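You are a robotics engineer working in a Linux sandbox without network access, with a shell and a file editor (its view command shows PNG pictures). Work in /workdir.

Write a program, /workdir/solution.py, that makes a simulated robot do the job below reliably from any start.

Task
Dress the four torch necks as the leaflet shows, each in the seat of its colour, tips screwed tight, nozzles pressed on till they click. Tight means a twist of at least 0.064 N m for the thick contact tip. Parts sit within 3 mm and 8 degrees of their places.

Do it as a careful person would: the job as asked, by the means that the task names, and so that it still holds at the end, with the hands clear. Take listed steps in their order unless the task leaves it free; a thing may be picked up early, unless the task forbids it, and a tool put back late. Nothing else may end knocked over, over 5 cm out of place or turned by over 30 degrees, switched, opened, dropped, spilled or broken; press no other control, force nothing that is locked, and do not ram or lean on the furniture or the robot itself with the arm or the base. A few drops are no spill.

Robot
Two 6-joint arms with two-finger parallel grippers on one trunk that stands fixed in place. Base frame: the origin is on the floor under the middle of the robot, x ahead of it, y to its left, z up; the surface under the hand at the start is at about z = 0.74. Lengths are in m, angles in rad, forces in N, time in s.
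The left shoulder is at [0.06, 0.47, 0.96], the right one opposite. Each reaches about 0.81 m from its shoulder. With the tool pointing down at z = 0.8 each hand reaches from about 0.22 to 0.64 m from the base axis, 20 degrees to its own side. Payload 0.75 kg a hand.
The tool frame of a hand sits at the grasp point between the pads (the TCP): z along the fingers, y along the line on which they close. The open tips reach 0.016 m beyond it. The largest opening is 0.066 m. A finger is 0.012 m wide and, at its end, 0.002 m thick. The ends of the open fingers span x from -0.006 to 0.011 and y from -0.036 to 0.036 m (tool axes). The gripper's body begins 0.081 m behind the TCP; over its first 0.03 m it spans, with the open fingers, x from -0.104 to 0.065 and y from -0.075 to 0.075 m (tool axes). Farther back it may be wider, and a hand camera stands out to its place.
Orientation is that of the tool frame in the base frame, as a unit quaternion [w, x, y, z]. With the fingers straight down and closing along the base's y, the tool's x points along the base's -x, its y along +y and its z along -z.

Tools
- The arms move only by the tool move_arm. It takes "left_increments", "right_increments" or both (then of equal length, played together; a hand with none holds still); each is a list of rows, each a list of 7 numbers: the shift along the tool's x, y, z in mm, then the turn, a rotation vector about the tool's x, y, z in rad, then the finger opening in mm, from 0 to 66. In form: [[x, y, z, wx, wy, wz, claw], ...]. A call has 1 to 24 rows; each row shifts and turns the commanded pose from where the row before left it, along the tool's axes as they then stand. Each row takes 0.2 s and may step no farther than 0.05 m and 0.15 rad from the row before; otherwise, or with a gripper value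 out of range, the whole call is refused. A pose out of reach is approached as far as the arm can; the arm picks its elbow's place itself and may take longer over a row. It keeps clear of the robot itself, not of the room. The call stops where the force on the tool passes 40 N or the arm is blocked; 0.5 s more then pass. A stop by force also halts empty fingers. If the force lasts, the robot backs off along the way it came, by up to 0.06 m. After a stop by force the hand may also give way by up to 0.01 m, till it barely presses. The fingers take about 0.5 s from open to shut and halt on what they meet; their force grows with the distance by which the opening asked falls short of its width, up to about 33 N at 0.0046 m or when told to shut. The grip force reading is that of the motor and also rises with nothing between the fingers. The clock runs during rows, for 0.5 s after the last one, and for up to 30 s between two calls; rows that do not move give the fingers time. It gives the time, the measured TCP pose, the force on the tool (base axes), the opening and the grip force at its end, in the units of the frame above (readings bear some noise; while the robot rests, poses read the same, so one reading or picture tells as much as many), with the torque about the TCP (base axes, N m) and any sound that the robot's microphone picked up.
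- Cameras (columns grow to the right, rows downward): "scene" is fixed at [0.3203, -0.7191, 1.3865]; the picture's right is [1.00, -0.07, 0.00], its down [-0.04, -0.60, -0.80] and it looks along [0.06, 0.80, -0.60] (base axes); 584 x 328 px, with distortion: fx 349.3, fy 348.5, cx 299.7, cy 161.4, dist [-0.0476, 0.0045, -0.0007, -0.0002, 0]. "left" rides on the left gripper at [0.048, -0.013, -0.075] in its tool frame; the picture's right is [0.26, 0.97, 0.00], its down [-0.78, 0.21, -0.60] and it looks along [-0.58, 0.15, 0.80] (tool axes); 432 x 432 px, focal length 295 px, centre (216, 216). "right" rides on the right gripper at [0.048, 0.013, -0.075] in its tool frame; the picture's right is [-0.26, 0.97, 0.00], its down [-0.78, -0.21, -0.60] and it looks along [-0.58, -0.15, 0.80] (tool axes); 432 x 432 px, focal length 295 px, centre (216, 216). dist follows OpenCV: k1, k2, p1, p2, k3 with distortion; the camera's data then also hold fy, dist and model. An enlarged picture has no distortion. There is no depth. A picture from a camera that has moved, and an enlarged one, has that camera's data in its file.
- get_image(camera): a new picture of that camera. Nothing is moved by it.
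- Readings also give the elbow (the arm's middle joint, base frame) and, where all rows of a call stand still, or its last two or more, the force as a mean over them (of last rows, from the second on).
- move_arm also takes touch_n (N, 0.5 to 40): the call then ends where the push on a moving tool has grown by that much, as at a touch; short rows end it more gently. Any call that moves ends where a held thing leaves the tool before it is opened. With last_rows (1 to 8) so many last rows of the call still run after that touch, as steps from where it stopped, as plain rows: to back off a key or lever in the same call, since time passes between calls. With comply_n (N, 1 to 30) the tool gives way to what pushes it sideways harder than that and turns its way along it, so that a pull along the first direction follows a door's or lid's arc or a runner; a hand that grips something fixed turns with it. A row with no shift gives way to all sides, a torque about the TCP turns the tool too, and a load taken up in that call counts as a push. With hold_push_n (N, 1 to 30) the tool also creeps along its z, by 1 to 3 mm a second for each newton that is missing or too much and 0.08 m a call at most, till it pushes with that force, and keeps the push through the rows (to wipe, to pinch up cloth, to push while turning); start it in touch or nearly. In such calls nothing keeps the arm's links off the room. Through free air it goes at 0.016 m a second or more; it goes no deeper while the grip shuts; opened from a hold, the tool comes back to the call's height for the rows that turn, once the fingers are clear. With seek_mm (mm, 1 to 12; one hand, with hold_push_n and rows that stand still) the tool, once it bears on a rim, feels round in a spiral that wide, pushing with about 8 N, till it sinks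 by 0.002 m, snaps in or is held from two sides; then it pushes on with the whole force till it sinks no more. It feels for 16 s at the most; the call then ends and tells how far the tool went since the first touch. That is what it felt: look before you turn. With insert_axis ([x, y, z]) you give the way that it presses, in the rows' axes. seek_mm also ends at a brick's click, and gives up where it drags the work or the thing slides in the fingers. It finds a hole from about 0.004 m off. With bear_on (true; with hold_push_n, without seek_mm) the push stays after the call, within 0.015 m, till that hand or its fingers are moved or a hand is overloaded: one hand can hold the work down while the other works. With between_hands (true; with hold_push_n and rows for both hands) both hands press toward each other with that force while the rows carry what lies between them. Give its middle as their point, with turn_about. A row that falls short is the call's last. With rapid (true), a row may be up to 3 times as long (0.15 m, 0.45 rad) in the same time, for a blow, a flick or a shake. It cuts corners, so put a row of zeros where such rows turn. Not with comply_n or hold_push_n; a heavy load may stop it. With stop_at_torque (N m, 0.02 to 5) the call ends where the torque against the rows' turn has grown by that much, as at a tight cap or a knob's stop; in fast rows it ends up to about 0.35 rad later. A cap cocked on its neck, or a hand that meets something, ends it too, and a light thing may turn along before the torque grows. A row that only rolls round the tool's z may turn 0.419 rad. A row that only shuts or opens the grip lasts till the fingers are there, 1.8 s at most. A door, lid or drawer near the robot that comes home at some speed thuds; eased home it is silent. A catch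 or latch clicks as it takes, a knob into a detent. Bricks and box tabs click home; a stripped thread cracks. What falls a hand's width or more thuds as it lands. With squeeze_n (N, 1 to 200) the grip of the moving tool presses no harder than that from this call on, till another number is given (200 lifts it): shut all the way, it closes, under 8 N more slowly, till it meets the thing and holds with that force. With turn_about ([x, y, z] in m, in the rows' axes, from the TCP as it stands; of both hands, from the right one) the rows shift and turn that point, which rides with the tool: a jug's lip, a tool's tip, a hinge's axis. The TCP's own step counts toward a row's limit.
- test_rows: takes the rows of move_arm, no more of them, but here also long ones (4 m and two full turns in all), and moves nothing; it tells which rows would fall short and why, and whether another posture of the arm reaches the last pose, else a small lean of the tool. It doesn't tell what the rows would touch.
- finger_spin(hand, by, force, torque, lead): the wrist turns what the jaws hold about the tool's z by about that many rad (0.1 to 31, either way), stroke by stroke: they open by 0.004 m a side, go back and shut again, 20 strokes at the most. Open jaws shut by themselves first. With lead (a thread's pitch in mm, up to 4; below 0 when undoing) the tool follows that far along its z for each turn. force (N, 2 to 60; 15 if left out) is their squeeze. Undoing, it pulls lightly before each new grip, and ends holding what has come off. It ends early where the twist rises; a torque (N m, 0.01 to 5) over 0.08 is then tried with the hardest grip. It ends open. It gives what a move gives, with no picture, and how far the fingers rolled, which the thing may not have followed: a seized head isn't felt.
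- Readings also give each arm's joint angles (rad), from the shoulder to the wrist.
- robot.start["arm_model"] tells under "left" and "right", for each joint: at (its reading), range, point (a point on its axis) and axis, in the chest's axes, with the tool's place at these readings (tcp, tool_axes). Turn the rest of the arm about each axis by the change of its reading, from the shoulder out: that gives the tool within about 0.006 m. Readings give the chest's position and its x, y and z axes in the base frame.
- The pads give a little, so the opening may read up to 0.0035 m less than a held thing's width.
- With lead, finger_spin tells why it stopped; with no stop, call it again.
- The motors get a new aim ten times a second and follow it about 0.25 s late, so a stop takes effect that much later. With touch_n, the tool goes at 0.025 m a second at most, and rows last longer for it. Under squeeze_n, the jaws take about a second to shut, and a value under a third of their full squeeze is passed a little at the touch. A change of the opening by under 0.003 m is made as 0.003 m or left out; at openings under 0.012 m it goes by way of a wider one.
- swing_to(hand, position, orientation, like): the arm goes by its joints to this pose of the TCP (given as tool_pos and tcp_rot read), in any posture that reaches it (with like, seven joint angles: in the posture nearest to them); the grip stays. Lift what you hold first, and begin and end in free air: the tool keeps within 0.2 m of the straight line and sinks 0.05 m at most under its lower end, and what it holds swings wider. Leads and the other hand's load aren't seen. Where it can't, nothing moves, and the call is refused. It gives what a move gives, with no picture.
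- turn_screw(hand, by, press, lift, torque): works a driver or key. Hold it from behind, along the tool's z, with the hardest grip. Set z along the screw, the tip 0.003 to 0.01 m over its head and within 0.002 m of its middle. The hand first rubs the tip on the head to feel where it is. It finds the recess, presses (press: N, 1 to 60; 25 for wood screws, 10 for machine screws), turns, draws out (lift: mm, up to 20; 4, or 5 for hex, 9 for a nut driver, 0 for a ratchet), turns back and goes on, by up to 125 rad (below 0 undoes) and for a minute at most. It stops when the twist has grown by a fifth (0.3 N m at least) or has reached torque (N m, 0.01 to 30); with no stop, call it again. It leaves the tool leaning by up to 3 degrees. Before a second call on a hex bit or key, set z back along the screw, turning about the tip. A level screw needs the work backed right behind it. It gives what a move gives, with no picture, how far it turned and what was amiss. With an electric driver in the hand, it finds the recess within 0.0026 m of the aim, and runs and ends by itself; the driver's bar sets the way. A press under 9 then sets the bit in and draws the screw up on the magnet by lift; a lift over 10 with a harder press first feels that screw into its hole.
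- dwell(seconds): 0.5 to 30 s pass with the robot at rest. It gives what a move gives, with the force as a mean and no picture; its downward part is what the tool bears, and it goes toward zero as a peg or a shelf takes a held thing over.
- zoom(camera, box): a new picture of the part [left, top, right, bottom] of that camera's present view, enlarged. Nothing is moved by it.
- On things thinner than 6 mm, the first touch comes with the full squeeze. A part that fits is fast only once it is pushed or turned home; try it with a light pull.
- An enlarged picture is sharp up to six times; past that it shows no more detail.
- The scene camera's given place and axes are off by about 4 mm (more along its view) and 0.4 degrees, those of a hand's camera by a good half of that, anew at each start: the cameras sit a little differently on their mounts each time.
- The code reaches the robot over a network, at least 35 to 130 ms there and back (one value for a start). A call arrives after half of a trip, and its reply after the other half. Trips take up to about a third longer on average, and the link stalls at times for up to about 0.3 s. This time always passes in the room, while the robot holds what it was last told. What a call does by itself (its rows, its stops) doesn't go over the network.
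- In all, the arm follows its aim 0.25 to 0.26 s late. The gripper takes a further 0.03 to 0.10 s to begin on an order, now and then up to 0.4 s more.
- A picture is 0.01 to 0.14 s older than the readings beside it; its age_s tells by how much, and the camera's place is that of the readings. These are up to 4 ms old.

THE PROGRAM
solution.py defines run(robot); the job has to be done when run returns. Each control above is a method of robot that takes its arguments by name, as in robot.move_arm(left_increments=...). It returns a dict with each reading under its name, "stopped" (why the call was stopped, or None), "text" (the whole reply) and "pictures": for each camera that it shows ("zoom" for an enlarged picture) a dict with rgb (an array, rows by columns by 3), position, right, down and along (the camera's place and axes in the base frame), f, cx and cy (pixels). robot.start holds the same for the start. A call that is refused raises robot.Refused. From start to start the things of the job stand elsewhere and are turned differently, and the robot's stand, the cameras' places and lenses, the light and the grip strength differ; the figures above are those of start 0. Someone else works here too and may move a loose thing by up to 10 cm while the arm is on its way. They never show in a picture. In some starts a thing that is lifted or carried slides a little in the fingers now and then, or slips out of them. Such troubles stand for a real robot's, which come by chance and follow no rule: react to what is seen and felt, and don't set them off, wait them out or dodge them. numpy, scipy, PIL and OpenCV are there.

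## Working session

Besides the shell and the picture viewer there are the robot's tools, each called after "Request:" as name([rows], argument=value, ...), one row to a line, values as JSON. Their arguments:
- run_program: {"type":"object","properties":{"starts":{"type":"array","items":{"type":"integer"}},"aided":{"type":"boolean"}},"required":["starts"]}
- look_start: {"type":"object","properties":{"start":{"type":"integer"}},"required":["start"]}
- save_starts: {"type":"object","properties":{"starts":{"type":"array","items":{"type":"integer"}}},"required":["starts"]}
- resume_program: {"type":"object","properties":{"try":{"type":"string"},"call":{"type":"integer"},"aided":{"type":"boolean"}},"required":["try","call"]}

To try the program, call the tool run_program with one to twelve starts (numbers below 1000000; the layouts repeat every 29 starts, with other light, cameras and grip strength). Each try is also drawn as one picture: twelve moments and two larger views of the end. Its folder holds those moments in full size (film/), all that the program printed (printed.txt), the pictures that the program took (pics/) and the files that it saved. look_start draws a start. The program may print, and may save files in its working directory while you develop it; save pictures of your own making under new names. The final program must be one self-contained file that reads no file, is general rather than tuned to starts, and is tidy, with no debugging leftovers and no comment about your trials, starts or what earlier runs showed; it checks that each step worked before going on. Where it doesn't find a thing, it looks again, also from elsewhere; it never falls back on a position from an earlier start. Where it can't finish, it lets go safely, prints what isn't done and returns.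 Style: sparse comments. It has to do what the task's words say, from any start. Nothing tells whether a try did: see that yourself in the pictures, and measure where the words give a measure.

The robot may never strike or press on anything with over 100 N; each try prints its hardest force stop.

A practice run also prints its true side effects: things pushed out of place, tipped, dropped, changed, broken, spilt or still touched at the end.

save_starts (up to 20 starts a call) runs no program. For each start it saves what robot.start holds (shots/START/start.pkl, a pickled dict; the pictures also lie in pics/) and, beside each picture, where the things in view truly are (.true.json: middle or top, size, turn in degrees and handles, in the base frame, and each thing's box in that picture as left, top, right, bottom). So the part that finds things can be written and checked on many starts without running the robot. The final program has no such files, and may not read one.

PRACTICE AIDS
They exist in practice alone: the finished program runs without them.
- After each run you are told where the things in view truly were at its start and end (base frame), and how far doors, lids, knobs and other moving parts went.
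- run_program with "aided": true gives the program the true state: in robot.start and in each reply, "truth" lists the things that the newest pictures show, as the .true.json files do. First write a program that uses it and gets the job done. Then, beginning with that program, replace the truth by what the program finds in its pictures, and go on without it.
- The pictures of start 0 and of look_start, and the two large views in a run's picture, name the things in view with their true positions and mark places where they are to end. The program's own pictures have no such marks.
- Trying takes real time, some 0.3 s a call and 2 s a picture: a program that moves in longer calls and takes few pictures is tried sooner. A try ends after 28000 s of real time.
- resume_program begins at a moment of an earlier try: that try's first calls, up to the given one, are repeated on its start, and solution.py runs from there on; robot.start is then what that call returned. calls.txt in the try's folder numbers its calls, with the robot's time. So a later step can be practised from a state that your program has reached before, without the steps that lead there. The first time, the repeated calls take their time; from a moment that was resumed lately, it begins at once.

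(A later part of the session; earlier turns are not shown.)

```bash
cd /workdir && cat src/arm.py src/parts.py
```

```text
class Link:
    """The robot and its newest readings."""

    def __init__(self, robot):
        self.robot, self.now = robot, robot.start

    def call(self, name, **args):
        try:
            reply = getattr(self.robot, name)(**args)
        except self.robot.Refused as refusal:
            raise Setback(f"a call was refused: {refusal}") from refusal
        if "clock" in reply:
            self.now = reply
        return reply


class Arm:
    """One arm. Joint vectors are readings; poses are true ones in the world frame, by way of the calibration."""

    # Spread of the errors: joint offsets, base pose, tool pose, sag of shoulder, elbow and wrist.
    SPREAD = np.array([.02, .01, .01, .06, .03, .06, .04, .04, .004, .008, .008, .1,
                       .001, .001, .001, .003, .003, .003, .0003, .001, .001])
    SLACK = np.radians([0.28, 0.72, 0.4, 0.15, 0.15, 0.2])
    DEAD = np.radians([0.02, 0.03, 0.04, 0.12, 0.12, 0.3])
    TRUST = np.array([0.7, 0.65, 0.6, 0.4, 0.4, 0.4])
    STIFFNESS = np.array([110, 250, 220, 80, 95, 30])
    DROOP = np.radians([0, 0.7, -0.1, 0.3, 0, 0])

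    def __init__(self, link, hand):
        self.link, self.hand = link, hand
        self.origin, self.errors, self.sights = np.eye(4), np.zeros(len(self.SPREAD)), []
        self.lens = View(link.now["pictures"][hand])
        self.mount = self.given_mount = inv(self.read_pose()) @ self.lens.given
        self.claw, self.held, self.width, self.clicks = 66.0, None, 0, 0
        self.rest = ik(hand, pose(aim(0, 0), SHOULDER[hand] + (0.22, 0, 0.09)), 1)
        self.resync()

    def reading(self, name):
        return self.link.now[f"{self.hand}_{name}"]

    def read_pose(self):
        return pose(Rotation.from_quat(np.roll(self.reading("tcp_rot"), -1)).as_matrix(), self.reading("tool_pos"))

    @property
    def q(self):
        rough = np.delete(self.reading("joint angles"), 2) * SIGN[self.hand]
        q = ik(self.hand, self.read_pose(), np.copysign(1, rough[4]))
        return q if np.abs(q - rough).max() < 0.03 else rough

    @property
    def T(self):
        return self.model(self.q)

    @property
    def shoulder(self):
        return apply(self.origin, SHOULDER[self.hand] + self.errors[6:9])

    def resync(self, lead=0):
        """Infers the commanded joints from the readings and from how far each command leads its joint."""
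        self.droop = self.DROOP.copy()
        self.cmd = self.q - self.droop + lead

    def base(self, x):
        s = SHOULDER[self.hand]
        return self.origin @ nudged(pose(p=s), x[6:12]) @ pose(p=-s)

    def bend(self, q, x):
        return x[:6] + gravity_torques(self.hand, q) * (0, x[18], x[19], 0, x[20], 0)

    def model(self, q, x=None):
        x = self.errors if x is None else x
        return self.base(x) @ fk(self.hand, q + self.bend(q, x)) @ nudged(np.eye(4), x[12:18])

    def reach(self, T, flip=None):
        """The readings at which the tool is truly at T. Without flip, the wrist stays near its present posture."""
        x = self.errors
        if flip is None:
            both = [self.reach(T, f) for f in (1, -1)]
            return both[int(np.abs(both[1] - self.q).sum() < np.abs(both[0] - self.q).sum())]
        q = ik(self.hand, inv(self.base(x)) @ T @ inv(nudged(np.eye(4), x[12:18])), flip)
        return q - self.bend(q, x)

    def add_sight(self, view, information):
        """Takes in a view whose pose was fitted to the fixtures."""
        floor = np.diag([3e-4] * 3 + [1e-3] * 3) ** 2
        weight = np.linalg.cholesky(np.linalg.inv(np.linalg.inv(information + 1e-3 * np.eye(6)) + floor)).T
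        self.sights.append((view.q, view.T, weight))
        self.fit_errors()

    def fit_errors(self):
        qs, cameras, weights = map(np.array, zip(*self.sights))

        def residuals(x):
            return (weights @ offset(cameras, self.model(qs, x) @ self.mount)[..., None]).ravel() / 2.5
        self.errors = solve(residuals, self.errors, self.SPREAD * 2.5, 0, 1, 4, len(qs) < 4)[0]

    def picture(self, box=None):
        if box is None:
            view = self.lens = View(self.link.call("get_image", camera=self.hand)["pictures"][self.hand])
        else:
            view = View(self.link.call("zoom", camera=self.hand, box=box)["pictures"]["zoom"], self.lens.gain)
        view.q, view.opening, view.arm, view.T = self.q, self.reading("opening"), self, self.mount
        view.blocked = view.covered([finger_corners(view.opening, side, FINGER[:4]) for side in (-1, 1)])
        view.T = self.model(view.q) @ self.mount
        return view

    def close_up(self, X, size):
        """An enlarged picture of a patch of the given size around X."""
        lens, camera = self.lens, self.T @ self.mount
        half = np.clip(size / 2 * lens.f[0] / apply(inv(camera), X)[2], lens.w / 12, lens.w / 2 - 1)
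        centre = np.clip(lens.project(X, camera), half, lens.w - half)
        return self.picture([*map(float, centre - half), *map(float, centre + half)])

    def fit_mount(self, views, shifts):
        """Places the camera on the hand by the edges of the own fingers, starting from these shifts along each axis."""
        edges = [finger_edges(v.opening) for v in views]

        def fit(*shift):
            x = offset(self.given_mount, shifted(self.mount, np.array(shift)))
            for reach in (8, 5, 3, 2):
                mount = nudged(self.given_mount, x)
                found = [(v, E, *v.find_edges(E, reach, mount, False)) for v, E in zip(views, edges)]

                def residuals(y):
                    T = nudged(self.given_mount, y)
                    return np.concatenate([((v.project(E[i, :3], T) - uv) * n).sum(1) for v, E, i, uv, n in found])
                x, r, _ = solve(residuals, x, [0.0025] * 3 + [0.003] * 3, 0, max(0.5, reach / 3), 2)
            return np.sum(np.abs(r) < 0.6) / sum(map(len, edges)), nudged(self.given_mount, x)
        share, self.mount = max(map(fit, *combinations(shifts, shifts, shifts)), key=lambda f: f[0])
        return share

    @property
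    def slipped(self):
        return self.held is not None and self.reading("opening") < self.width - 0.003

    def send(self, path, **options):
        """Plays a list of commanded joint vectors."""
        poses = fk(self.hand, [self.cmd] + list(path))
        steps = inv(poses[:-1]) @ poses[1:]
        claws = np.full(len(steps), self.claw)
        rows = np.column_stack([1e3 * steps[:, :3, 3], rotvec(steps[:, :3, :3]), claws]).tolist()
        for i in range(0, len(rows), 24):
            reply = self.link.call("move_arm", **{f"{self.hand}_increments": rows[i:i + 24]}, **options)
            sounds = [line for line in reply["text"].splitlines() if line.startswith("heard")]
            self.clicks += any("snap" in sound or "click" in sound for sound in sounds)
            self.cmd = path[min(i + 24, len(rows)) - 1]
            if reply["stopped"]:
                self.cmd, self.droop = self.q, self.DROOP.copy()
                if "seek_mm" not in options:
                    raise Setback(reply["stopped"])
            if self.slipped:
                raise Setback(f"the {self.held} has slipped")

    def follow(self, targets, step=0.045, force=None, point=(0, 0, 0)):
        """Leads the joints through these readings, with their friction allowed for.

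        In touch with something, force is what a point of the tool is to exert at the end.
        """
        if np.isnan(targets).any():
            raise Setback("out of reach")
        path, last, start = [], self.cmd, self.q
        at = start
        for q in targets:
            move = np.where(np.abs(q - at) > self.DEAD, q - at, 0)
            lead = self.SLACK * np.sign(move)
            taut, at = at - self.droop + lead, at + move
            goals = [taut + move]
            if force is not None:
                goals[0] += (force @ self.base(self.errors)[:3, :3]) @ jacobian(self.hand, at, point) / self.STIFFNESS
            elif np.abs(taut - last).max() > 0.003 and np.abs(move).max() > 0.01:
                goals.insert(0, taut)
            for goal in goals:
                path += list(between(self.hand, last, goal, step, 0.14))
                last = goal
        self.send(path + [last])
        if force is None:
            seen = self.cmd - self.q + self.droop
            slid = (self.q - start) * np.sign(lead) > self.DEAD
            held = np.clip(seen, -self.SLACK, self.SLACK) - seen
            if np.abs(np.diff([start] + list(targets), axis=0)).sum(0).max() > 0.3:
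                self.resync(lead)
            else:
                self.droop += np.where(slid, self.TRUST * (lead - seen), held)

    def glide(self, T, step=0.02, **options):
        """Moves the tool to T along a straight line."""
        A, targets = self.T, [self.q]
        d = offset(A, T)
        n = int(max(np.linalg.norm(d[:3]) / step, np.linalg.norm(d[3:]) / 0.12)) + 1
        for i in range(1, n + 1):
            both = [self.reach(nudged(A, d * i / n), flip) for flip in (1, -1)]
            targets.append(min(both, key=lambda q: np.abs(q - targets[-1]).sum()))
        self.follow(targets[1:], 1.5 * step, **options)

    def rates(self, point):
        return self.base(self.errors)[:3, :3] @ jacobian(self.hand, self.q, point)

    def home_in(self, point, goal, within, weights=np.eye(3), tries=6):
        """Brings a point of the tool to goal, with as few joints moved as will do."""
        for _ in range(tries):
            e, J = weights @ (goal - apply(self.T, point)), weights @ self.rates(point)
            if np.linalg.norm(e) < within:
                break
            moves = [np.linalg.pinv(J * (*use, 0, 0, 0), 0.02) @ e for use in np.ndindex(2, 2, 2)][1:]
            self.follow([self.q + min(moves, key=lambda m: ((J @ m - e) ** 2).sum() + (np.abs(m) > 1e-9).sum() * 1e-7)])

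    def sink(self, point, mouth, depth):
        """Lowers a point of the tool through mouth by the shoulder alone, so that no other joint can add an error."""
        rate = self.rates(point)[:, 1]
        way = rate / -rate[2]
        self.home_in(point, mouth - 0.004 * way, 0.0004, np.eye(3) + np.outer(way + 0.3 * EZ, EZ))
        for extra in (0, 0.002):
            left = apply(self.T, point)[2] - mouth[2] + depth
            if left > 0.001:
                self.follow([self.q + (left + extra) / -rate[2] * np.eye(6)[1]], 0.006, np.zeros(3))

    def seek(self):
        """Feels round for the hole under what is held, and pushes into it."""
        self.send([self.cmd] * 2, hold_push_n=8, seek_mm=3, insert_axis=(-self.T[2, :3]).tolist())
        self.resync()

    def grip(self, opening, squeeze=200):
        self.claw = float(np.clip(1e3 * opening, 0, 66))
        self.send([self.cmd] * 2, squeeze_n=squeeze)
        return self.reading("opening")

    def clamp(self):
        """Shuts the fingers gently, so that the hand can give way, and then with all their force."""
        self.grip(0, 12)
        return self.grip(0)


def between(hand, a, b, step, angle):
    """Joint vectors from a to b whose tool poses are at most a step and an angle apart."""
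    n = 1
    while True:
        path = np.linspace(a, b, n + 1)
        poses = fk(hand, path)
        d = offset(poses[:-1], poses[1:])
        over = max(np.linalg.norm(d[:, :3], axis=1).max() / step, np.linalg.norm(d[:, 3:], axis=1).max() / angle,
                   np.abs(path[1] - path[0]).max() / (1.5 * angle))
        if over <= 1:
            return path[1:]
        n = max(n + 1, int(n * over))


def fit_shape(shape, sights, place, spread, reaches, extra=None, start=0):
    """Fits place(x) to the part's edges. A sight is a view, its camera's pose and a test for hidden points.

    Reaches are in mm. Gives the pose, the share of edge points found where expected, and their number.
    """
    x, share, count = np.zeros(len(spread)) + start, 0, 0
    for reach in reaches:
        found, T, count = [], place(x), 0
        for view, camera, hidden in sights:
            eye = camera[:3, 3]
            pixel = np.linalg.norm(apply(T, shape.length / 2 * EZ) - eye) / view.f[0]
            E = shape.edges(apply(inv(T), eye), max(0.001, 1.5 * pixel))
            if extra:
                E = np.vstack([E, extra(apply(inv(T), eye))])
            W = moved(T, E)
            seen = view.free(view.project(W[:, :3], camera), hidden is None)
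            if hidden:
                seen &= ~hidden(W[:, :3], eye)
            i, uv, n = view.find_edges(W[seen], max(1.5, 1e-3 * reach / pixel), camera, False)
            found.append((view, camera, E[seen][i, :3], uv, n, max(0.6 * pixel, 2e-4, 3e-4 * reach) / pixel))
            count += seen.sum()
        if sum(len(f[2]) for f in found) < 8:
            return T, 0, count

        def residuals(y):
            P = place(y)
            return np.concatenate([((v.project(apply(P, X), c) - uv) * n).sum(1) / s for v, c, X, uv, n, s in found])
        x, r, _ = solve(residuals, x, spread, 0, 1, 3)
        share = (np.abs(r) < 1.3).sum() / count
    return place(x), share, count


def support(fit):
    """How many more edge points a fit has found than chance would."""
    return (fit[1] - 0.35) * fit[2]


def fit_on_table(shape, T, sights, reaches=(4, 2, 1, 0.5), rolled=True):
    """Fits a part's place and turn, with its height and lean kept; a lying one is tried from several starts."""
    middle, upright = apply(T, shape.length / 2 * EZ), abs(T[2, 2]) > 0.8
    pivot = apply(T, 0.056 * EZ) if shape is NOZZLE else middle

    def fit(along, aside, yaw):
        start = pivot + along * T[:3, 2] + aside * np.cross(EZ, T[:3, 2])

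        def place(x):
            return pose(rz(yaw + x[2]), start + (x[0], x[1], 0)) @ shifted(T, -pivot)
        return fit_shape(shape, sights, place, [0.006, 0.006, 1e-6 if upright else 0.3], reaches)
    starts = [(0, 0, 0), (-0.006, 0, 0), (0.006, 0, 0), (0, 0, -0.2), (0, 0, 0.2), (0, 0, -0.4), (0, 0, 0.4)]
    starts += [(0, aside, 0) for aside in (-0.006, 0.006, -0.012, 0.012)] * rolled
    return max((fit(*start) for start in starts[:1 if upright else None]), key=support)


def foot_edges(eye):
    """The outline of a neck's foot, a box with rounded edges."""
    E = box_outline((-0.0059, -0.0079, 0.001), (0.0059, 0.0079, 0.019), eye, WARM, (18, 22, 20))
    E = E[E[:, 2] < 0.0185]
    out = np.cross(E[:, 3:6], E[:, :3] - eye)
    E[:, 6:9] = out / np.linalg.norm(out, axis=1)[:, None] * np.sign((out * E[:, 6:9]).sum(1))[:, None]
    E[:, :3] += 0.001 * E[:, 6:9]
    return E[~behind_post(E[:, :3], eye, (0, 0), 0.0146, 0.0196, 0.027)]


def fit_in_hand(shape, T, views, reaches, spread=0.004, extra=None):
    """Fits a held part's pose in the tool frame; the pads keep it near their middle plane."""
    sights = [(v, v.arm.mount, lambda X, eye, v=v: behind_fingers(X, eye, v.opening)) for v in views]
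    pivot = apply(T, np.clip(apply(inv(T), 0.008 * EZ)[2], 0, shape.length) * EZ)
    across = unit(np.cross(T[:3, 2], EY + 1e-6 * EX))

    def place(x):
        R = rot(x[3] * EY) @ rot(x[4] * across) @ rot(x[5] * T[:3, 2])
        return pose(p=pivot + x[:3]) @ pose(R) @ shifted(T, -pivot)

    def fit(x=0, z=0, swing=0):
        spreads = [spread, 0.001, spread, 25 * spread, 0.04, 0.2 if extra else 1e-6]
        return fit_shape(shape, sights, place, spreads, reaches, extra, (x, 0, z, swing, 0, 0))
    fits = [fit()]
    if fits[0][1] < 0.75 and not extra:
        fits += map(fit, *combinations((-0.005, 0, 0.005), (-0.005, 0, 0.005), (-0.35, 0, 0.35)))
    return max(fits, key=lambda f: f[1] - 0.002 * np.sum((offset(T, f[0]) * (250, 250, 250, 5, 5, 5)) ** 2))


class Stack:
    """The upper end of a neck with what is on it, to be fitted as one."""

    length = 0.24

    def __init__(self, parts):
        self.parts = [(t.shape, pose(p=LEVELS[t.shape][2] * EZ)) for t in parts]

    def edges(self, eye, pitch):
        E = []
        for shape, T in self.parts:
            own = moved(T, shape.edges(eye - T[:3, 3], pitch))
            hidden = [other.covers(P, own[:, :3], eye) for other, P in self.parts if other is not shape]
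            E.append(own[~np.any(hidden + [own[:, 2] < 0.078], 0)])
        return np.vstack(E)


class Socket:
    """The mouth of an empty seat and its label, in the frame of a neck that stands in it."""

    length = 2 * FOOT

    @staticmethod
    def edges(eye, pitch):
        mouth, label = FOOT * EZ, LABELS[0] - SEATS[0] + FOOT * EZ
        return np.vstack([rect_edge(mouth, 0.0075, 0.0097, DARK, 14, 16), rect_edge(label, 0.0076, 0.0201, DARK, 6, 16),
                          rect_edge(label, 0.0057, 0.0182, BRIGHT, 6, 16)])


def fit_shifted(shape, T, sights, spread, reaches=(3, 1.5, 0.8, 0.5)):
    """Fits a place near T, from several starts; the farther off a fit ends, the more edges it has to find."""
    across = unit(np.cross(T[:3, 3] - sights[0][1][:3, 3], EZ))
    starts = [0, -0.0025 * across, 0.0025 * across, -0.0018 * EZ, 0.0018 * EZ]
    fits = [fit_shape(shape, sights, lambda x: shifted(T, x), spread, reaches, start=start) for start in starts]
    return max(fits, key=lambda fit: fit[1] - 0.003 * np.sum(((fit[0] - T)[:3, 3] / spread) ** 2))


def find_foot(T, view):
    """Turns a held neck about its length until its foot matches the picture."""
    def match(P):
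        E = moved(P, foot_edges(apply(inv(P), view.arm.mount[:3, 3])))
        i, uv, n = view.find_edges(E, 5, view.arm.mount, False)
        return np.exp(-((view.project(E[i, :3], view.arm.mount) - uv) * n).sum(1) ** 2 / 18).sum() / len(E)
    return max(T @ pose(rz(np.arange(0, np.pi, 0.07))), key=match)


def sight(world, view, skip=()):
    """A view with its camera's pose and a test for the points of the world that it cannot show."""
    tool, held = view.T @ inv(view.arm.mount), view.arm.held

    def hidden(X, eye):
        out = world.hidden(X, eye, skip) | behind_fingers(apply(inv(tool), X), apply(inv(tool), eye), view.opening)
        return out | held.shape.covers(tool @ held.T, X, eye) if held else out
    return view, view.T, hidden
```

```bash
cd /workdir && cat src/find.py src/world.py src/dev.py
```

```text
def find_leaflet(views):
    """Triangulates the print on the leaflet and lays a plane through it."""
    sift, marks, points = cv2.SIFT_create(500), [], []
    for v in views:
        far = v.on_plane(np.stack(np.meshgrid(np.arange(v.w), np.arange(v.h)), -1), TABLE)[..., 0] > 0.12
        grey = np.clip(v.rgb.mean(2), 0, 255).astype(np.uint8)
        keys, looks = sift.detectAndCompute(grey, np.uint8(far & (v.blocked == 0)))
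        if len(keys) > 20:
            marks.append((v.T[:3, 3], unit(v.rays(np.array([k.pt for k in keys]) + 0.5)), looks))
    for k, (eye, rays, looks) in enumerate(marks):
        for other_eye, other_rays, other_looks in marks[:k]:
            matches = cv2.BFMatcher().knnMatch(looks, other_looks, 2)
            pairs = [(a.queryIdx, a.trainIdx) for a, b in matches if a.distance < 0.75 * b.distance]
            if pairs:
                a, b, gap = rays[np.array(pairs)[:, 0]], other_rays[np.array(pairs)[:, 1]], other_eye - eye
                n = np.cross(a, b)
                size = np.maximum(np.linalg.norm(n, axis=1), 1e-6)
                X = eye + a * ((np.cross(gap, b) * n).sum(1) / size ** 2)[:, None]
                meet = (size > 0.15) & (np.abs(n @ gap) < 0.002 * size)
                points += list(X[meet & (X[:, 2] > TABLE + 0.015) & (X[:, 0] > 0.1)])
    if len(points) < 60:
        return None
    P, best = np.array(points), []
    for a, b, c in np.random.default_rng(0).choice(P, (400, 3)):
        n = np.cross(b - a, c - a)
        if np.linalg.norm(n) > 1e-4 and abs(unit(n)[0]) > 0.6:
            best = max(best, P[np.abs((P - a) @ unit(n)) < 0.003], key=len)
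    if len(best) < 50:
        return None
    middle = best.mean(0)
    n = np.linalg.svd(best - middle, full_matrices=False)[2][2]
    n *= -np.sign(n[0])
    R, slope = rz(np.arctan2(-n[1], -n[0])), np.arccos(n[2])
    T = pose(R, middle - (middle[2] - TABLE) * (EZ + R[:, 0] / np.tan(slope)))
    y = np.sort(apply(inv(T), best)[:, 1])
    left = leaflet_side(views, T, slope, min(y[2], y[-3] - LEAFLET_WIDTH), max(y[-3], y[2] + LEAFLET_WIDTH))
    return Leaflet(T, left - 0.004, left + LEAFLET_WIDTH + 0.004, slope)


def leaflet_side(views, T, slope, lo, hi):
    """Where, between lo and hi, the bright board begins."""
    y, up = np.meshgrid(np.arange(lo - 0.01, hi + 0.01, 0.002), np.arange(0.02, 0.13, 0.005))
    X, steps, n = apply(T, np.dstack([up * np.cos(slope), y, up * np.sin(slope)])), 0, round(LEAFLET_WIDTH / 0.002)
    for v in views:
        uv = v.project(X)
        seen = v.free(uv.reshape(-1, 2)).reshape(y.shape) & (v.depth(X) > 0.05)
        light = np.where(seen, np.log(v.sample(v.rgb, uv).mean(-1) + 12), np.nan)
        steps = steps + np.nansum(np.clip(light[:, 2:] - light[:, :-2], -0.15, 0.15), 0)
    return y[0, 1 + np.argmax(steps[:-n] - steps[n:])]


def warmth(rgb):
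    """How much each pixel looks like copper or like the orange of the rings."""
    r, g, b = np.moveaxis(rgb, -1, 0)
    hue, strength = (g - b) / np.maximum(r - b, 1), np.clip(((r - b) / (r + 12) - 0.16) / 0.16, 0, 1)
    return strength * np.clip((0.68 - hue) / 0.08, 0, 1) * np.clip((hue - 0.06) / 0.06, 0, 1)


class Overview:
    """Maps of a patch of the table, merged from several views: warmth, lightness and detail at a given height."""

    CELL = 0.0015

    def __init__(self, world, views, area, floor=TABLE):
        self.floor, self.sources = floor, []
        self.xy = np.stack(np.meshgrid(*(np.arange(a, b, self.CELL) for a, b in area.T), indexing="ij"), -1)
        solids = [world.leaflet.corners] + [corners(*b) for b in world.boxes[:4] if b[1, 2] > floor + 0.002]
        solids += [apply(t.T, t.shape.shell) for t in world.things if t.station is not None]
        for v in views:
            free = 1 - v.covered(solids)
            grey = np.log(v.rgb.mean(2) + 12)
            light = grey - np.log(cv2.medianBlur(np.clip(v.rgb.mean(2), 0, 255).astype(np.uint8), 51) + np.float32(12))
            smooth = cv2.GaussianBlur(grey, (0, 0), 0.8)
            detail = cv2.dilate(smooth, np.ones((5, 5))) - cv2.erode(smooth, np.ones((5, 5)))
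            layers = [warmth(v.rgb), np.clip(2.5 * light, -1, 1), np.clip(6 * detail - 0.4, 0, 1), np.ones_like(grey)]
            self.sources.append((v, (np.dstack(layers) * free[..., None]).astype(np.float32)))

    def at(self, height):
        X = np.dstack([self.xy, np.full(self.xy.shape[:2], self.floor + height)])
        total = np.zeros(X.shape[:2] + (4,), np.float32)
        for v, layers in self.sources:
            d = v.T[:3, 3] - X
            weight = (d[..., 2] ** 2 / (d ** 2).sum(-1)) ** 2 * (v.depth(X) > 0.05)
            total += v.sample(layers, v.project(X), cv2.BORDER_CONSTANT) * weight[..., None].astype(np.float32)
        return total[..., :3] / (total[..., 3:] + 0.02), np.minimum(total[..., 3] * 10, 1)


def band(u, v, u0, u1, r0, r1):
    return (u > u0) & (u < u1) & (np.abs(v) < r0 + (r1 - r0) * (u - u0) / (u1 - u0))


def patterns(shape, upright, yaw):
    """Height and terms (map, weight, region) that tell a part in the maps; regions are given in mm."""
    n = int((shape.length / 2 + 0.02) / Overview.CELL)
    x, y = 1e3 * Overview.CELL * np.mgrid[-n:n + 1, -n:n + 1]
    r, u, v = np.hypot(x, y), x * np.cos(yaw) + y * np.sin(yaw), y * np.cos(yaw) - x * np.sin(yaw)
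    if shape is RING:
        return 0.009, [(0, 1, (r > 11) & (r < 15)), (0, -0.6, r < 7), (0, -0.6, (r > 19) & (r < 23))]
    if shape is DIFFUSER and upright:
        return 0.019, [(1, 0.9, (r > 7.5) & (r < 10)), (1, -0.5, r < 6.3), (1, -0.4, (r > 11.3) & (r < 13.5)),
                       (0, -1, r < 11)]
    if shape is NOZZLE and upright:
        return 0.06, [(0, 1, (r > 8) & (r < 11)), (0, -1, (r > 17) & (r < 21))]
    if shape is TIP:
        return 0.006, [(0, 1, band(u, v, -16, 16, 4.5, 4.5)),
                       (0, -1.5, band(u, v, -23, 23, 12, 12) & ~band(u, v, -19, 19, 8, 8))]
    if shape is NOZZLE:
        cone = band(u, v, 13, 32, 12, 9)
        return 0.013, [(0, 0.7, cone), (0, -0.7, band(u, v, -5, 40, 20, 17) & ~band(u, v, 9, 36, 16, 13)),
                       (2, 0.4, band(u, v, -32, 8, 12, 12))]
    half, radius = 500 * shape.length, 1e3 * shape.radius
    body, near, far = (band(u, v, -half - d, half + d, radius + d, radius + d) for d in (0, 6, 12))
    return shape.radius, [(2, 0.9, body), (0, -1, body), (2, -0.9, far & ~near)]


def resting(shape, upright, xy, yaw, floor=TABLE):
    """The pose of a part with its middle over xy; a lying one points its top toward yaw."""
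    if upright:
        return pose(p=(*xy, floor))
    R = rz(yaw) @ ry(np.pi / 2)
    return pose(R, np.array((*xy, floor + shape.radius)) - R[:, 2] * shape.length / 2)


def candidates(overview, shape, upright):
    """The likeliest poses of a kind of part, each with its score."""
    yaws = [0] if upright else np.arange(0, 6.28 if shape is NOZZLE else 3.14, np.pi / 12)
    maps, scores = overview.at(patterns(shape, upright, 0)[0])[0], []
    for yaw in yaws:
        kernels = collections.defaultdict(float)
        for k, weight, region in patterns(shape, upright, yaw)[1]:
            kernels[k] += weight * region / region.sum()
        scores.append(sum(cv2.filter2D(maps[..., k].copy(), -1, np.float32(kernel), borderType=cv2.BORDER_CONSTANT)
                          for k, kernel in kernels.items()))
    best, turn_of = np.max(scores, 0), np.argmax(scores, 0)
    peaks = np.argwhere((best >= cv2.dilate(best, np.ones((13, 13)))) & (best > 0.3))
    return [(best[k], resting(shape, upright, overview.xy[k], yaws[turn_of[k]], overview.floor))
            for k in sorted(map(tuple, peaks), key=lambda k: -best[k])[:12]]


# Kinds of part and whether they stand: as they are laid out, and as they may fall.
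USUAL = ((RING, True), (NOZZLE, False), (DIFFUSER, True), (TIP, False))
FALLEN = ((NECK, False), (NOZZLE, True), (DIFFUSER, False))


def clearness(world, view, thing):
    X, eye = apply(thing.T, thing.shape.shell[::5]), view.T[:3, 3]
    seen = view.free(view.project(X)) & (view.depth(X) > 0.05) & ~world.hidden(X, eye)
    return seen.mean() ** 2 / np.linalg.norm(thing.middle - eye)


def is_taken(world, thing):
    axis = apply(thing.T, np.outer((0.25, 0.5, 0.75), thing.shape.length * EZ))
    return world.gaps(axis, world.phantoms).min() < 0.4 * min(thing.shape.radius, thing.shape.length / 2)


def verified(world, views, overview, shape, upright):
    """The candidates for a kind of part, fitted to their edges, each with its merit; the best first."""
    found = []
    for score, T in candidates(overview, shape, upright):
        thing = Thing(shape, T)
        afloat = overview.floor > TABLE and box_distance(thing.middle * (1, 1, 0) + 0.76 * EZ, *RAIL) > 0
        if not afloat and not is_taken(world, thing):
            best = sorted(views, key=lambda v: -clearness(world, v, thing))[:3]
            fitted, share, _ = fit_on_table(shape, T, [sight(world, v) for v in best], (4, 2, 1.5), False)
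            thing.T = fitted if share > 0.4 else T
            doubts = sum(g.shape is shape and np.linalg.norm(g.middle - thing.middle) < 0.012 for g in world.ghosts)
            found.append((score + share - 0.15 * doubts, thing))
    return sorted(found, key=lambda f: -f[0])


def find_parts(world, views, needed):
    """Adds the loose parts that the views show with the needed merit, up to four of a kind."""
    rail = RAIL[:, :2] + [[-0.03], [0.03]]
    for area, floor, kinds in ((WORK_AREA, TABLE, USUAL + FALLEN), (rail, RAIL_TOP, USUAL + FALLEN)):
        overview = None
        for shape, upright in kinds:
            if world.missing(shape):
                overview = overview or Overview(world, views, area, floor)
                for merit, thing in verified(world, views, overview, shape, upright):
                    if merit > needed and world.missing(shape) and not is_taken(world, thing):
                        thing.turn_known &= merit > 1.2
                        world.things.append(thing)


def colour_of(world, views, points):
    """The hue shares of the points that points(eye) gives, over all views that show them."""
    seen = [np.zeros((0, 3))]
    for v in views:
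        X = points(v.T[:3, 3])
        X = X[v.free(v.project(X)) & (v.depth(X) > 0.05) & ~world.hidden(X, v.T[:3, 3])]
        if len(X):
            seen.append(v.sample(v.rgb, v.project(X)))
    seen = np.vstack(seen)
    if len(seen) < 6:
        raise Setback("a colour cannot be seen")
    return np.median(seen / seen.sum(1, keepdims=True), 0)


def read_colours(world, views):
    """Names the seats by their labels and gives each neck the name of the label that is most like it."""
    names = {"white": (1, 1, 1), "red": (4, 1, 1), "green": (1, 2.5, 1.3), "blue": (1, 1.8, 4)}
    necks = [t for t in world.things if t.shape is NECK]
    labels = [colour_of(world, views, lambda eye: c + np.outer((-0.01, 0, 0.01), EY)) for c in LABELS]
    sleeves = [colour_of(world, views, lambda eye: apply(t.T, np.outer((0.036, 0.044, 0.052, 0.06), EZ))
                         + 0.0135 * unit((eye - t.middle) * (1, 1, 0))) for t in necks]

    def pairs(a, b):
        return zip(*linear_sum_assignment(np.linalg.norm(np.array(a)[:, None] - np.array(b), axis=-1)))
    for i, j in pairs(labels, [np.divide(c, sum(c)) for c in names.values()]):
        world.seats[i].colour = list(names)[j]
    for i, j in pairs(sleeves, labels):
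        necks[i].colour = world.seats[j].colour


class Setback(Exception):
    """A move or a check has failed; the job goes on from what can then be seen."""


# A fit or a plan that has no solution raises ValueError.
FAILURES = (Setback, ValueError)


class Station:
    """A seat or a pocket; T is the pose of a neck that stands in it."""

    def __init__(self, place, is_seat):
        self.T, self.is_seat, self.colour = pose(p=place), is_seat, None

    def __repr__(self):
        return f"the {self.colour} seat" if self.is_seat else "the holder"


class Thing:
    """A part: T is its pose in the world, or in the tool frame while it is held."""

    def __init__(self, shape, T, station=None):
        self.shape, self.T, self.station = shape, T, station
        self.colour, self.home, self.clicked, self.proud = None, False, False, 0
        self.turn_known = shape not in (NECK, TIP)

    def __repr__(self):
        return f"{self.colour or ''} {self.shape.name}".strip()

    @property
    def middle(self):
        return apply(self.T, self.shape.length / 2 * EZ)

    @property
    def upright(self):
        return abs(self.T[2, 2]) > 0.8


def box_distance(X, lo, hi):
    d = np.maximum(lo - X, X - hi)
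    return np.sqrt((np.maximum(d, 0) ** 2).sum(-1)) + np.minimum(d.max(-1), 0)


def corners(lo, hi):
    return np.column_stack(combinations(*zip(lo, hi)))


class Leaflet:
    """A wedge whose front leans back from the y axis of T, between two values of y."""

    def __init__(self, T, lo, hi, slope=1.05, height=0.27):
        self.T, self.span = T, (lo, hi)
        run = height / np.tan(slope)
        self.corners = apply(T, [(x, y, z) for y in self.span for x, z in ((0, 0), (run, height), (2 * run, 0))])
        self.planes = ConvexHull(self.corners).equations

    def distance(self, X):
        return (X @ self.planes[:, :3].T + self.planes[:, 3]).max(-1)


class World:
    def __init__(self):
        self.boxes = [RAIL, RAIL_LUGS, TIP_REST, HOLDER] + NEIGHBOURS
        self.leaflet = Leaflet(pose(p=(0.085, 0, TABLE)), -0.5, 0.6)
        self.seats = [Station(p - FOOT * EZ, True) for p in SEATS]
        self.pockets = [Station(p, False) for p in POCKETS]
        self.things = [Thing(NECK, s.T, s) for s in self.pockets]
        # Things that were not found where expected, and those of them that are still kept clear of.
        self.ghosts, self.phantoms = [], []
        self.daring = 0

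    @contextlib.contextmanager
    def dare(self, daring):
        """Plans with smaller margins, from 0 to 1: loose things may be nudged, and joints go near their limits."""
        self.daring = daring
        try:
            yield
        finally:
            self.daring = 0

    def stack(self, station):
        return [t for t in self.things if t.station is station]

    def loose(self, shape=None):
        return [t for t in self.things if t.station is None and shape in (None, t.shape)]

    def missing(self, shape):
        return len(self.seats) - sum(t.shape is shape for t in self.things)

    def gaps(self, X, skip=(), floor=TABLE, within=0.035):
        """The distance of each point from the floor and all things; exact up to within."""
        flat = np.reshape(X, (-1, 3))
        out = np.minimum(flat[:, 2] - floor, within)
        i = np.flatnonzero(flat[:, 0] > self.leaflet.corners[:, 0].min() - within)
        out[i] = np.minimum(out[i], self.leaflet.distance(flat[i]))
        low = np.flatnonzero(flat[:, 2] < 0.92 + within)
        P, d = flat[low], out[low]
        x, y, z = P.T.copy()

        def near(lo, hi):
            return np.flatnonzero((z < hi[2] + within) & (y > lo[1] - within) & (y < hi[1] + within)
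                                  & (x > lo[0] - within) & (x < hi[0] + within))
        for lo, hi in self.boxes:
            i = near(lo, hi)
            d[i] = np.minimum(d[i], box_distance(P[i], lo, hi))
        for t in self.things + self.phantoms:
            if t not in skip:
                ends = np.array([t.T[:3, 3], t.T[:3, 3] + t.shape.length * t.T[:3, 2]])
                i = near(ends.min(0) - t.shape.radius, ends.max(0) + t.shape.radius)
                if len(i):
                    give = 0.007 * self.daring * (t.station is None)
                    d[i] = np.minimum(d[i], t.shape.distance((P[i] - t.T[:3, 3]) @ t.T[:3, :3]) + give)
        out[low] = d
        return out.reshape(np.shape(X)[:-1])

    def hidden(self, X, eye, skip=()):
        out = behind_box(X, eye, *RAIL) | behind_box(X, eye, *HOLDER) | behind_box(X, eye, *TIP_REST)
        if not len(X):
            return out
        centre = X.mean(0)
        ray, size = unit(centre - eye), np.linalg.norm(X - centre, axis=1).max()
        for t in self.things:
            if t not in skip and np.linalg.norm(np.cross(t.middle - eye, ray)) < size + t.shape.length:
                out |= t.shape.covers(t.T, X, eye)
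        return out


import pickle, time, copy
np.set_printoptions(precision=4, suppress=True, linewidth=170)
LOG = []
_call = Link.call
def _logged(self, name, **k):
    r = _call(self, name, **k)
    LOG.append(None)
    if name not in ('get_image', 'zoom') and JOB is not None:
        hand = k.get('hand') or ('left' if 'left_increments' in k else 'right'); a = JOB.arms[hand == 'right']; self.now = r if 'clock' in r else self.now
        rows = k.get(hand + '_increments', [])
        with open('moves.txt', 'a') as f:
            print('#%d %.1f %s n%d' % (len(LOG), r.get('clock', 0), hand[0], len(rows)), 'p', mm(a.T[:3, 3]), 'q', np.degrees(a.q).round(1), 'F', r.get(hand + '_ft_force'), 'M', r.get(hand + '_wrist_torque'),
                  'op', r.get(hand + '_opening'), r.get(hand + '_grip_force'), {x: y for x, y in k.items() if 'increments' not in x} or '', (r.get('stopped') or '')[:200],
                  *[l[:120] for l in r['text'].splitlines() if l.startswith('heard')], file=f)
        if 'seek_mm' in k or name != 'move_arm': open('moves.txt', 'a').write('    ' + ' | '.join(l for l in r['text'].splitlines() if not l.startswith(('left_', 'right_', 'chest', 'clock')))[:500] + '\n')
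    return r
Link.call = _logged
VIEWS = []
_pic = Arm.picture
def _picture(self, *a, **k):
    v = _pic(self, *a, **k); v.call = len(LOG); v.hand = self.hand; return v
Arm.picture = _picture
def _vstate(self):
    d = {k: v for k, v in self.__dict__.items() if k not in ('rgb', 'blocked')}
    d['raw'] = np.clip(np.round(self.rgb / self.gain), 0, 255).astype(np.uint8); d['blk'] = np.packbits(self.blocked)
    if LIGHT[0]: d['raw'] = _key(d['raw'])
    return d
import hashlib, glob
LIGHT = [False]; PICS = {}
def _key(raw): return hashlib.md5(np.ascontiguousarray(raw[100:110]).tobytes()).hexdigest()
def _vset(self, d):
    if isinstance(d['raw'], str): d['raw'] = cv2.imread(PICS[d['raw']])[..., ::-1] if d['raw'] in PICS else np.zeros((d['h'], d['w'], 3), np.uint8)
    self.__dict__.update(d); self.rgb = d['raw'].astype(np.float32) * d['gain']
    self.blocked = np.unpackbits(d['blk'])[:self.h * self.w].reshape(self.h, self.w)
View.__getstate__ = _vstate; View.__setstate__ = _vset
Link.__getstate__ = lambda s: {'now': {k: v for k, v in s.now.items() if k != 'pictures'}}
def plain(o):
    return o
def dump(name, obj):
    class P(pickle.Pickler):
        def reducer_override(self, o):
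            if isinstance(o, type) and globals().get(o.__name__) is o and o.__module__ == __name__ :
                return eval, ('__import__("sys").modules["builtins"].DEVG[%r]' % o.__name__,)
            if isinstance(o, Shape):
                return eval, ('__import__("sys").modules["builtins"].DEVG[%r]' % o.name.upper(),)
            return NotImplemented
    with open(name, 'wb') as f: P(f).dump(obj)
World.ghosts = World.phantoms = []; World.daring = 0; Job.trouble = None
import builtins; builtins.DEVG = globals()
def light(name, obj):
    LIGHT[0] = True; dump(name, obj); LIGHT[0] = False
def undump(name):
    d = os.path.dirname(name)
    if d not in PICS and 'state' not in name:
        PICS[d] = 1
        for f in glob.glob(d + '/pics/*.png'): PICS[_key(cv2.imread(f)[..., ::-1])] = f
    with open(name, 'rb') as f: return pickle.load(f)
def rep(a, T=None, tag=''):
    e = '' if T is None else 'err %s' % (offset(T, a.T) * [1e3, 1e3, 1e3, 57.3, 57.3, 57.3]).round(2)
    print(tag, a.hand[0], '#%d t %.1f' % (len(LOG), a.link.now['clock']), (a.T[:3, 3] * 1e3).round(1), e, 'F', a.reading('ft_force'), 'op', a.reading('opening'), a.reading('grip_force'))
def draw(v, E, s=1.0, col=(0, 255, 255), im=None, r=1.0):
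    if im is None: im = cv2.resize(np.clip(v.rgb[..., ::-1], 0, 255).astype(np.uint8), None, fx=s, fy=s, interpolation=cv2.INTER_CUBIC)
    for p in v.project(E[:, :3]):
        if abs(p).max() < 2000: cv2.circle(im, (int((p[0] * s - .5) * 16), int((p[1] * s - .5) * 16)), int(16 * r), col, -1, cv2.LINE_AA, 4)
    return im

import sys, os, traceback
NOTES = None; JOB = None
def note(*a):
    global NOTES
    if JOB is None: return
    if NOTES is None: NOTES = open('notes.txt', 'a')
    print('#%d %.0f' % (len(LOG), JOB.arms[0].link.now['clock']), *a, file=NOTES); NOTES.flush()
def mm(x, d=1): return (np.asarray(x) * 1e3).round(d)
def overlay(tag, shape, T, sights, extra=None):
    if JOB is None: return
    ims = []
    for v, cam, hid in sights[:2]:
        eye = cam[:3, 3]; E = shape.edges(apply(inv(T), eye), 0.002)
        if extra: E = np.vstack([E, extra(apply(inv(T), eye))])
        E = moved(T, E)
        if hid: E = E[~hid(E[:, :3], eye)]
        keep = v.T; v.T = cam; ims.append(draw(v, E, r=0.8)); v.T = keep
    cv2.imwrite('f%04d_%s.jpg' % (len(LOG), tag), np.hstack(ims), [1, 85])
    light('f%04d_%s.pkl' % (len(LOG), tag), (shape, T, [s[0] for s in sights], JOB.world))
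def wrap_fn(name, after):
    f = globals()[name]
    def g(*a, **k):
        r = f(*a, **k); after(sys._getframe(1).f_code.co_name, r, *a, **k); return r
    globals()[name] = g
def _table(who, r, shape, T, sights, *a):
    if who != 'verified':
        note('  table', shape.name, '%.2f/%d' % r[1:], mm(offset(T, r[0])[[0, 1, 5]])); overlay('table%d' % (r[1] * 100), shape, r[0], sights)
def _hand(who, r, shape, T, views, reaches, spread=0, extra=None):
    W = views[0].arm.T @ r[0]
    note('  hand', shape.name, '%.2f/%d' % r[1:], mm(offset(T, r[0])), 'yaw %.1f' % np.degrees(np.arctan2(W[1, 0], W[0, 0])) if extra else '')
    overlay('hand', shape, r[0], [(v, v.arm.mount, lambda X, eye, v=v: behind_fingers(X, eye, v.opening)) for v in views], extra)
BEST = [None]
def _shifted(who, r, shape, T, sights, *a):
    if who == '<genexpr>':
        if BEST[0] is None or BEST[0][0][1] < r[1]: BEST[0] = r, shape, sights
        return
    note('  ' + who, getattr(shape, 'name', 'target'), '%.2f/%d' % r[1:], mm(r[0][:3, 3] - T[:3, 3])); overlay(who, shape, r[0], sights)
wrap_fn('fit_on_table', _table); wrap_fn('fit_in_hand', _hand); wrap_fn('fit_shifted', _shifted)
def wrap_m(cls, name, before=None, after=None):
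    f = getattr(cls, name)
    def g(self, *a, **k):
        if before: before(self, *a, **k)
        r = None
        try:
            r = f(self, *a, **k); return r
        finally:
            if after: after(self, r, *a, **k)
    g.__name__ = name; setattr(cls, name, g)
def deg(x): return np.degrees(x).round().astype(int)
def _hold(h): return '%s cost %.1f tilt %d az %d op %.0f skew %.1f q %s' % (h.arm.hand, h.cost, deg(np.arccos(-h.T[2, 2])), deg(np.arctan2(h.T[1, 2], h.T[0, 2])), h.opening * 1e3, h.skew, deg(h.arm.reach(h.T, h.flip)))
FITS = []
wrap_fn('fit_shape', lambda who, r, *a, **k: who == 'fit' and FITS.append(r))
def _confirm(s, r, t, views):
    b = max(FITS[-(3 if t.shape is TIP else len(np.arange(LEVELS[t.shape][2], LEVELS[t.shape][0], 0.004))):], key=lambda f: (f[1] - 0.35) * f[2]); FITS.clear()
    note('  confirm' if r is not None else '  UNSEEN', t, '%.2f/%d' % b[1:], 'proud', mm(t.proud, 2), 'home', t.home); overlay('confirm', t.shape, b[0], [sight(s.world, v, [t]) for v in views])
def _state(s, *a):
    global JOB
    s.n = len(LOG); dump('state%04d.pkl' % len(LOG), s)
if 'Job' in globals():
    wrap_m(Worker, 'take', lambda s, t, h: note('TAKE', t, mm(t.middle, 0), _hold(h)), lambda s, r, t, h: note('  width', mm(h.arm.width)))
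    wrap_m(Worker, 'push', lambda s, t, h, e: note('DRAG', t, mm(t.middle, 0), _hold(h), 'from', mm(apply(h.T, FINGERTIP), 0), 'to', mm(apply(e, FINGERTIP), 0)))
    wrap_m(Worker, 'inspect', lambda s, t: note('INSPECT', t, mm(t.middle, 0)))
    wrap_m(Worker, 'set_down', lambda s, a, *w: note('SETDOWN', a.held))
    wrap_m(Worker, 'let_go', lambda s, a, T, st=None: note('  letgo', mm(T[:3, 3], 0), 'err', mm((a.T @ a.held.T)[:3, 3] - T[:3, 3]), 'op', a.reading('opening'), 'clicks', a.clicks))
    wrap_m(Worker, 'put', lambda s, a, st, az, f: note('PUT', a.held, st, a.hand, 'az', deg(az), 'q', deg(a.reach(st.T @ pose(rz(az), LEVELS[a.held.shape][2] * EZ) @ inv(a.held.T), f))))
    wrap_m(Worker, 'press_again', lambda s, t: note('PRESS', t, t.station))
    wrap_m(Worker, 'screw', lambda s, t: note('SCREW', t.station))
    wrap_m(Worker, 'measure', None, _confirm)
    wrap_m(Worker, 'travel', None, lambda s, r, a, g: np.abs(a.q - g).max() > 0.08 and note('  travel missed', deg(g), deg(a.q)))
    wrap_m(Arm, 'sink', None, lambda a, r, p, m, d: note('  sink', mm(apply(a.T, p) - m), 'F', a.reading('ft_force'), 'op', a.reading('opening')))
    wrap_m(Arm, 'seek', lambda a: setattr(a, 'p0', (a.T @ a.held.T)[:3, 3]), lambda a, r: note('  seek', mm((a.T @ a.held.T)[:3, 3] - a.p0) if a.held else '', 'F', a.reading('ft_force')))
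    wrap_m(Arm, 'fit_mount', None, lambda a, r, v, *s: note('mount', a.hand, len(v), r, mm(offset(a.given_mount, a.mount))))
    wrap_m(Job, 'take_sight', lambda s, v, sp: setattr(v, 'T0', v.T), lambda s, r, v, sp: note('  sight', r, '%d/%.2f' % getattr(v, 'quality', (0, 0)), mm([np.linalg.norm(x) for x in np.split(offset(v.T0, v.T), 2)])))
    wrap_m(Job, 'survey', lambda s, *a: a and dump('views.pkl', list(a[0])), lambda s, r, *a: note('SURVEY', [(t.shape.name[0], *mm(t.middle[:2], 0).astype(int).tolist()) for t in s.world.loose()], 'leaflet', mm(s.world.leaflet.T[:2, 3], 0)))
    wrap_m(Job, 'recover', lambda s: note('RECOVER'))
    for n in ('clear_corners', 'next_neck', 'next_part'): wrap_m(Job, n, _state)
    wrap_m(Job, '__init__', lambda s, r: None, lambda s, r, rb: globals().__setitem__('JOB', s))
    def _sb(self, *a):
        Exception.__init__(self, *a); note('!! SETBACK', *a, '<', *[f.name for f in traceback.extract_stack()[-9:-1] if f.name != 'g'][::-1][:5])
    Setback.__init__ = _sb
def resumed(robot, path):
    global JOB
    JOB = j = undump(path); link = j.arms[0].link; link.robot = robot; link.now = robot.start; LOG[:] = [None] * j.n
    return j
```

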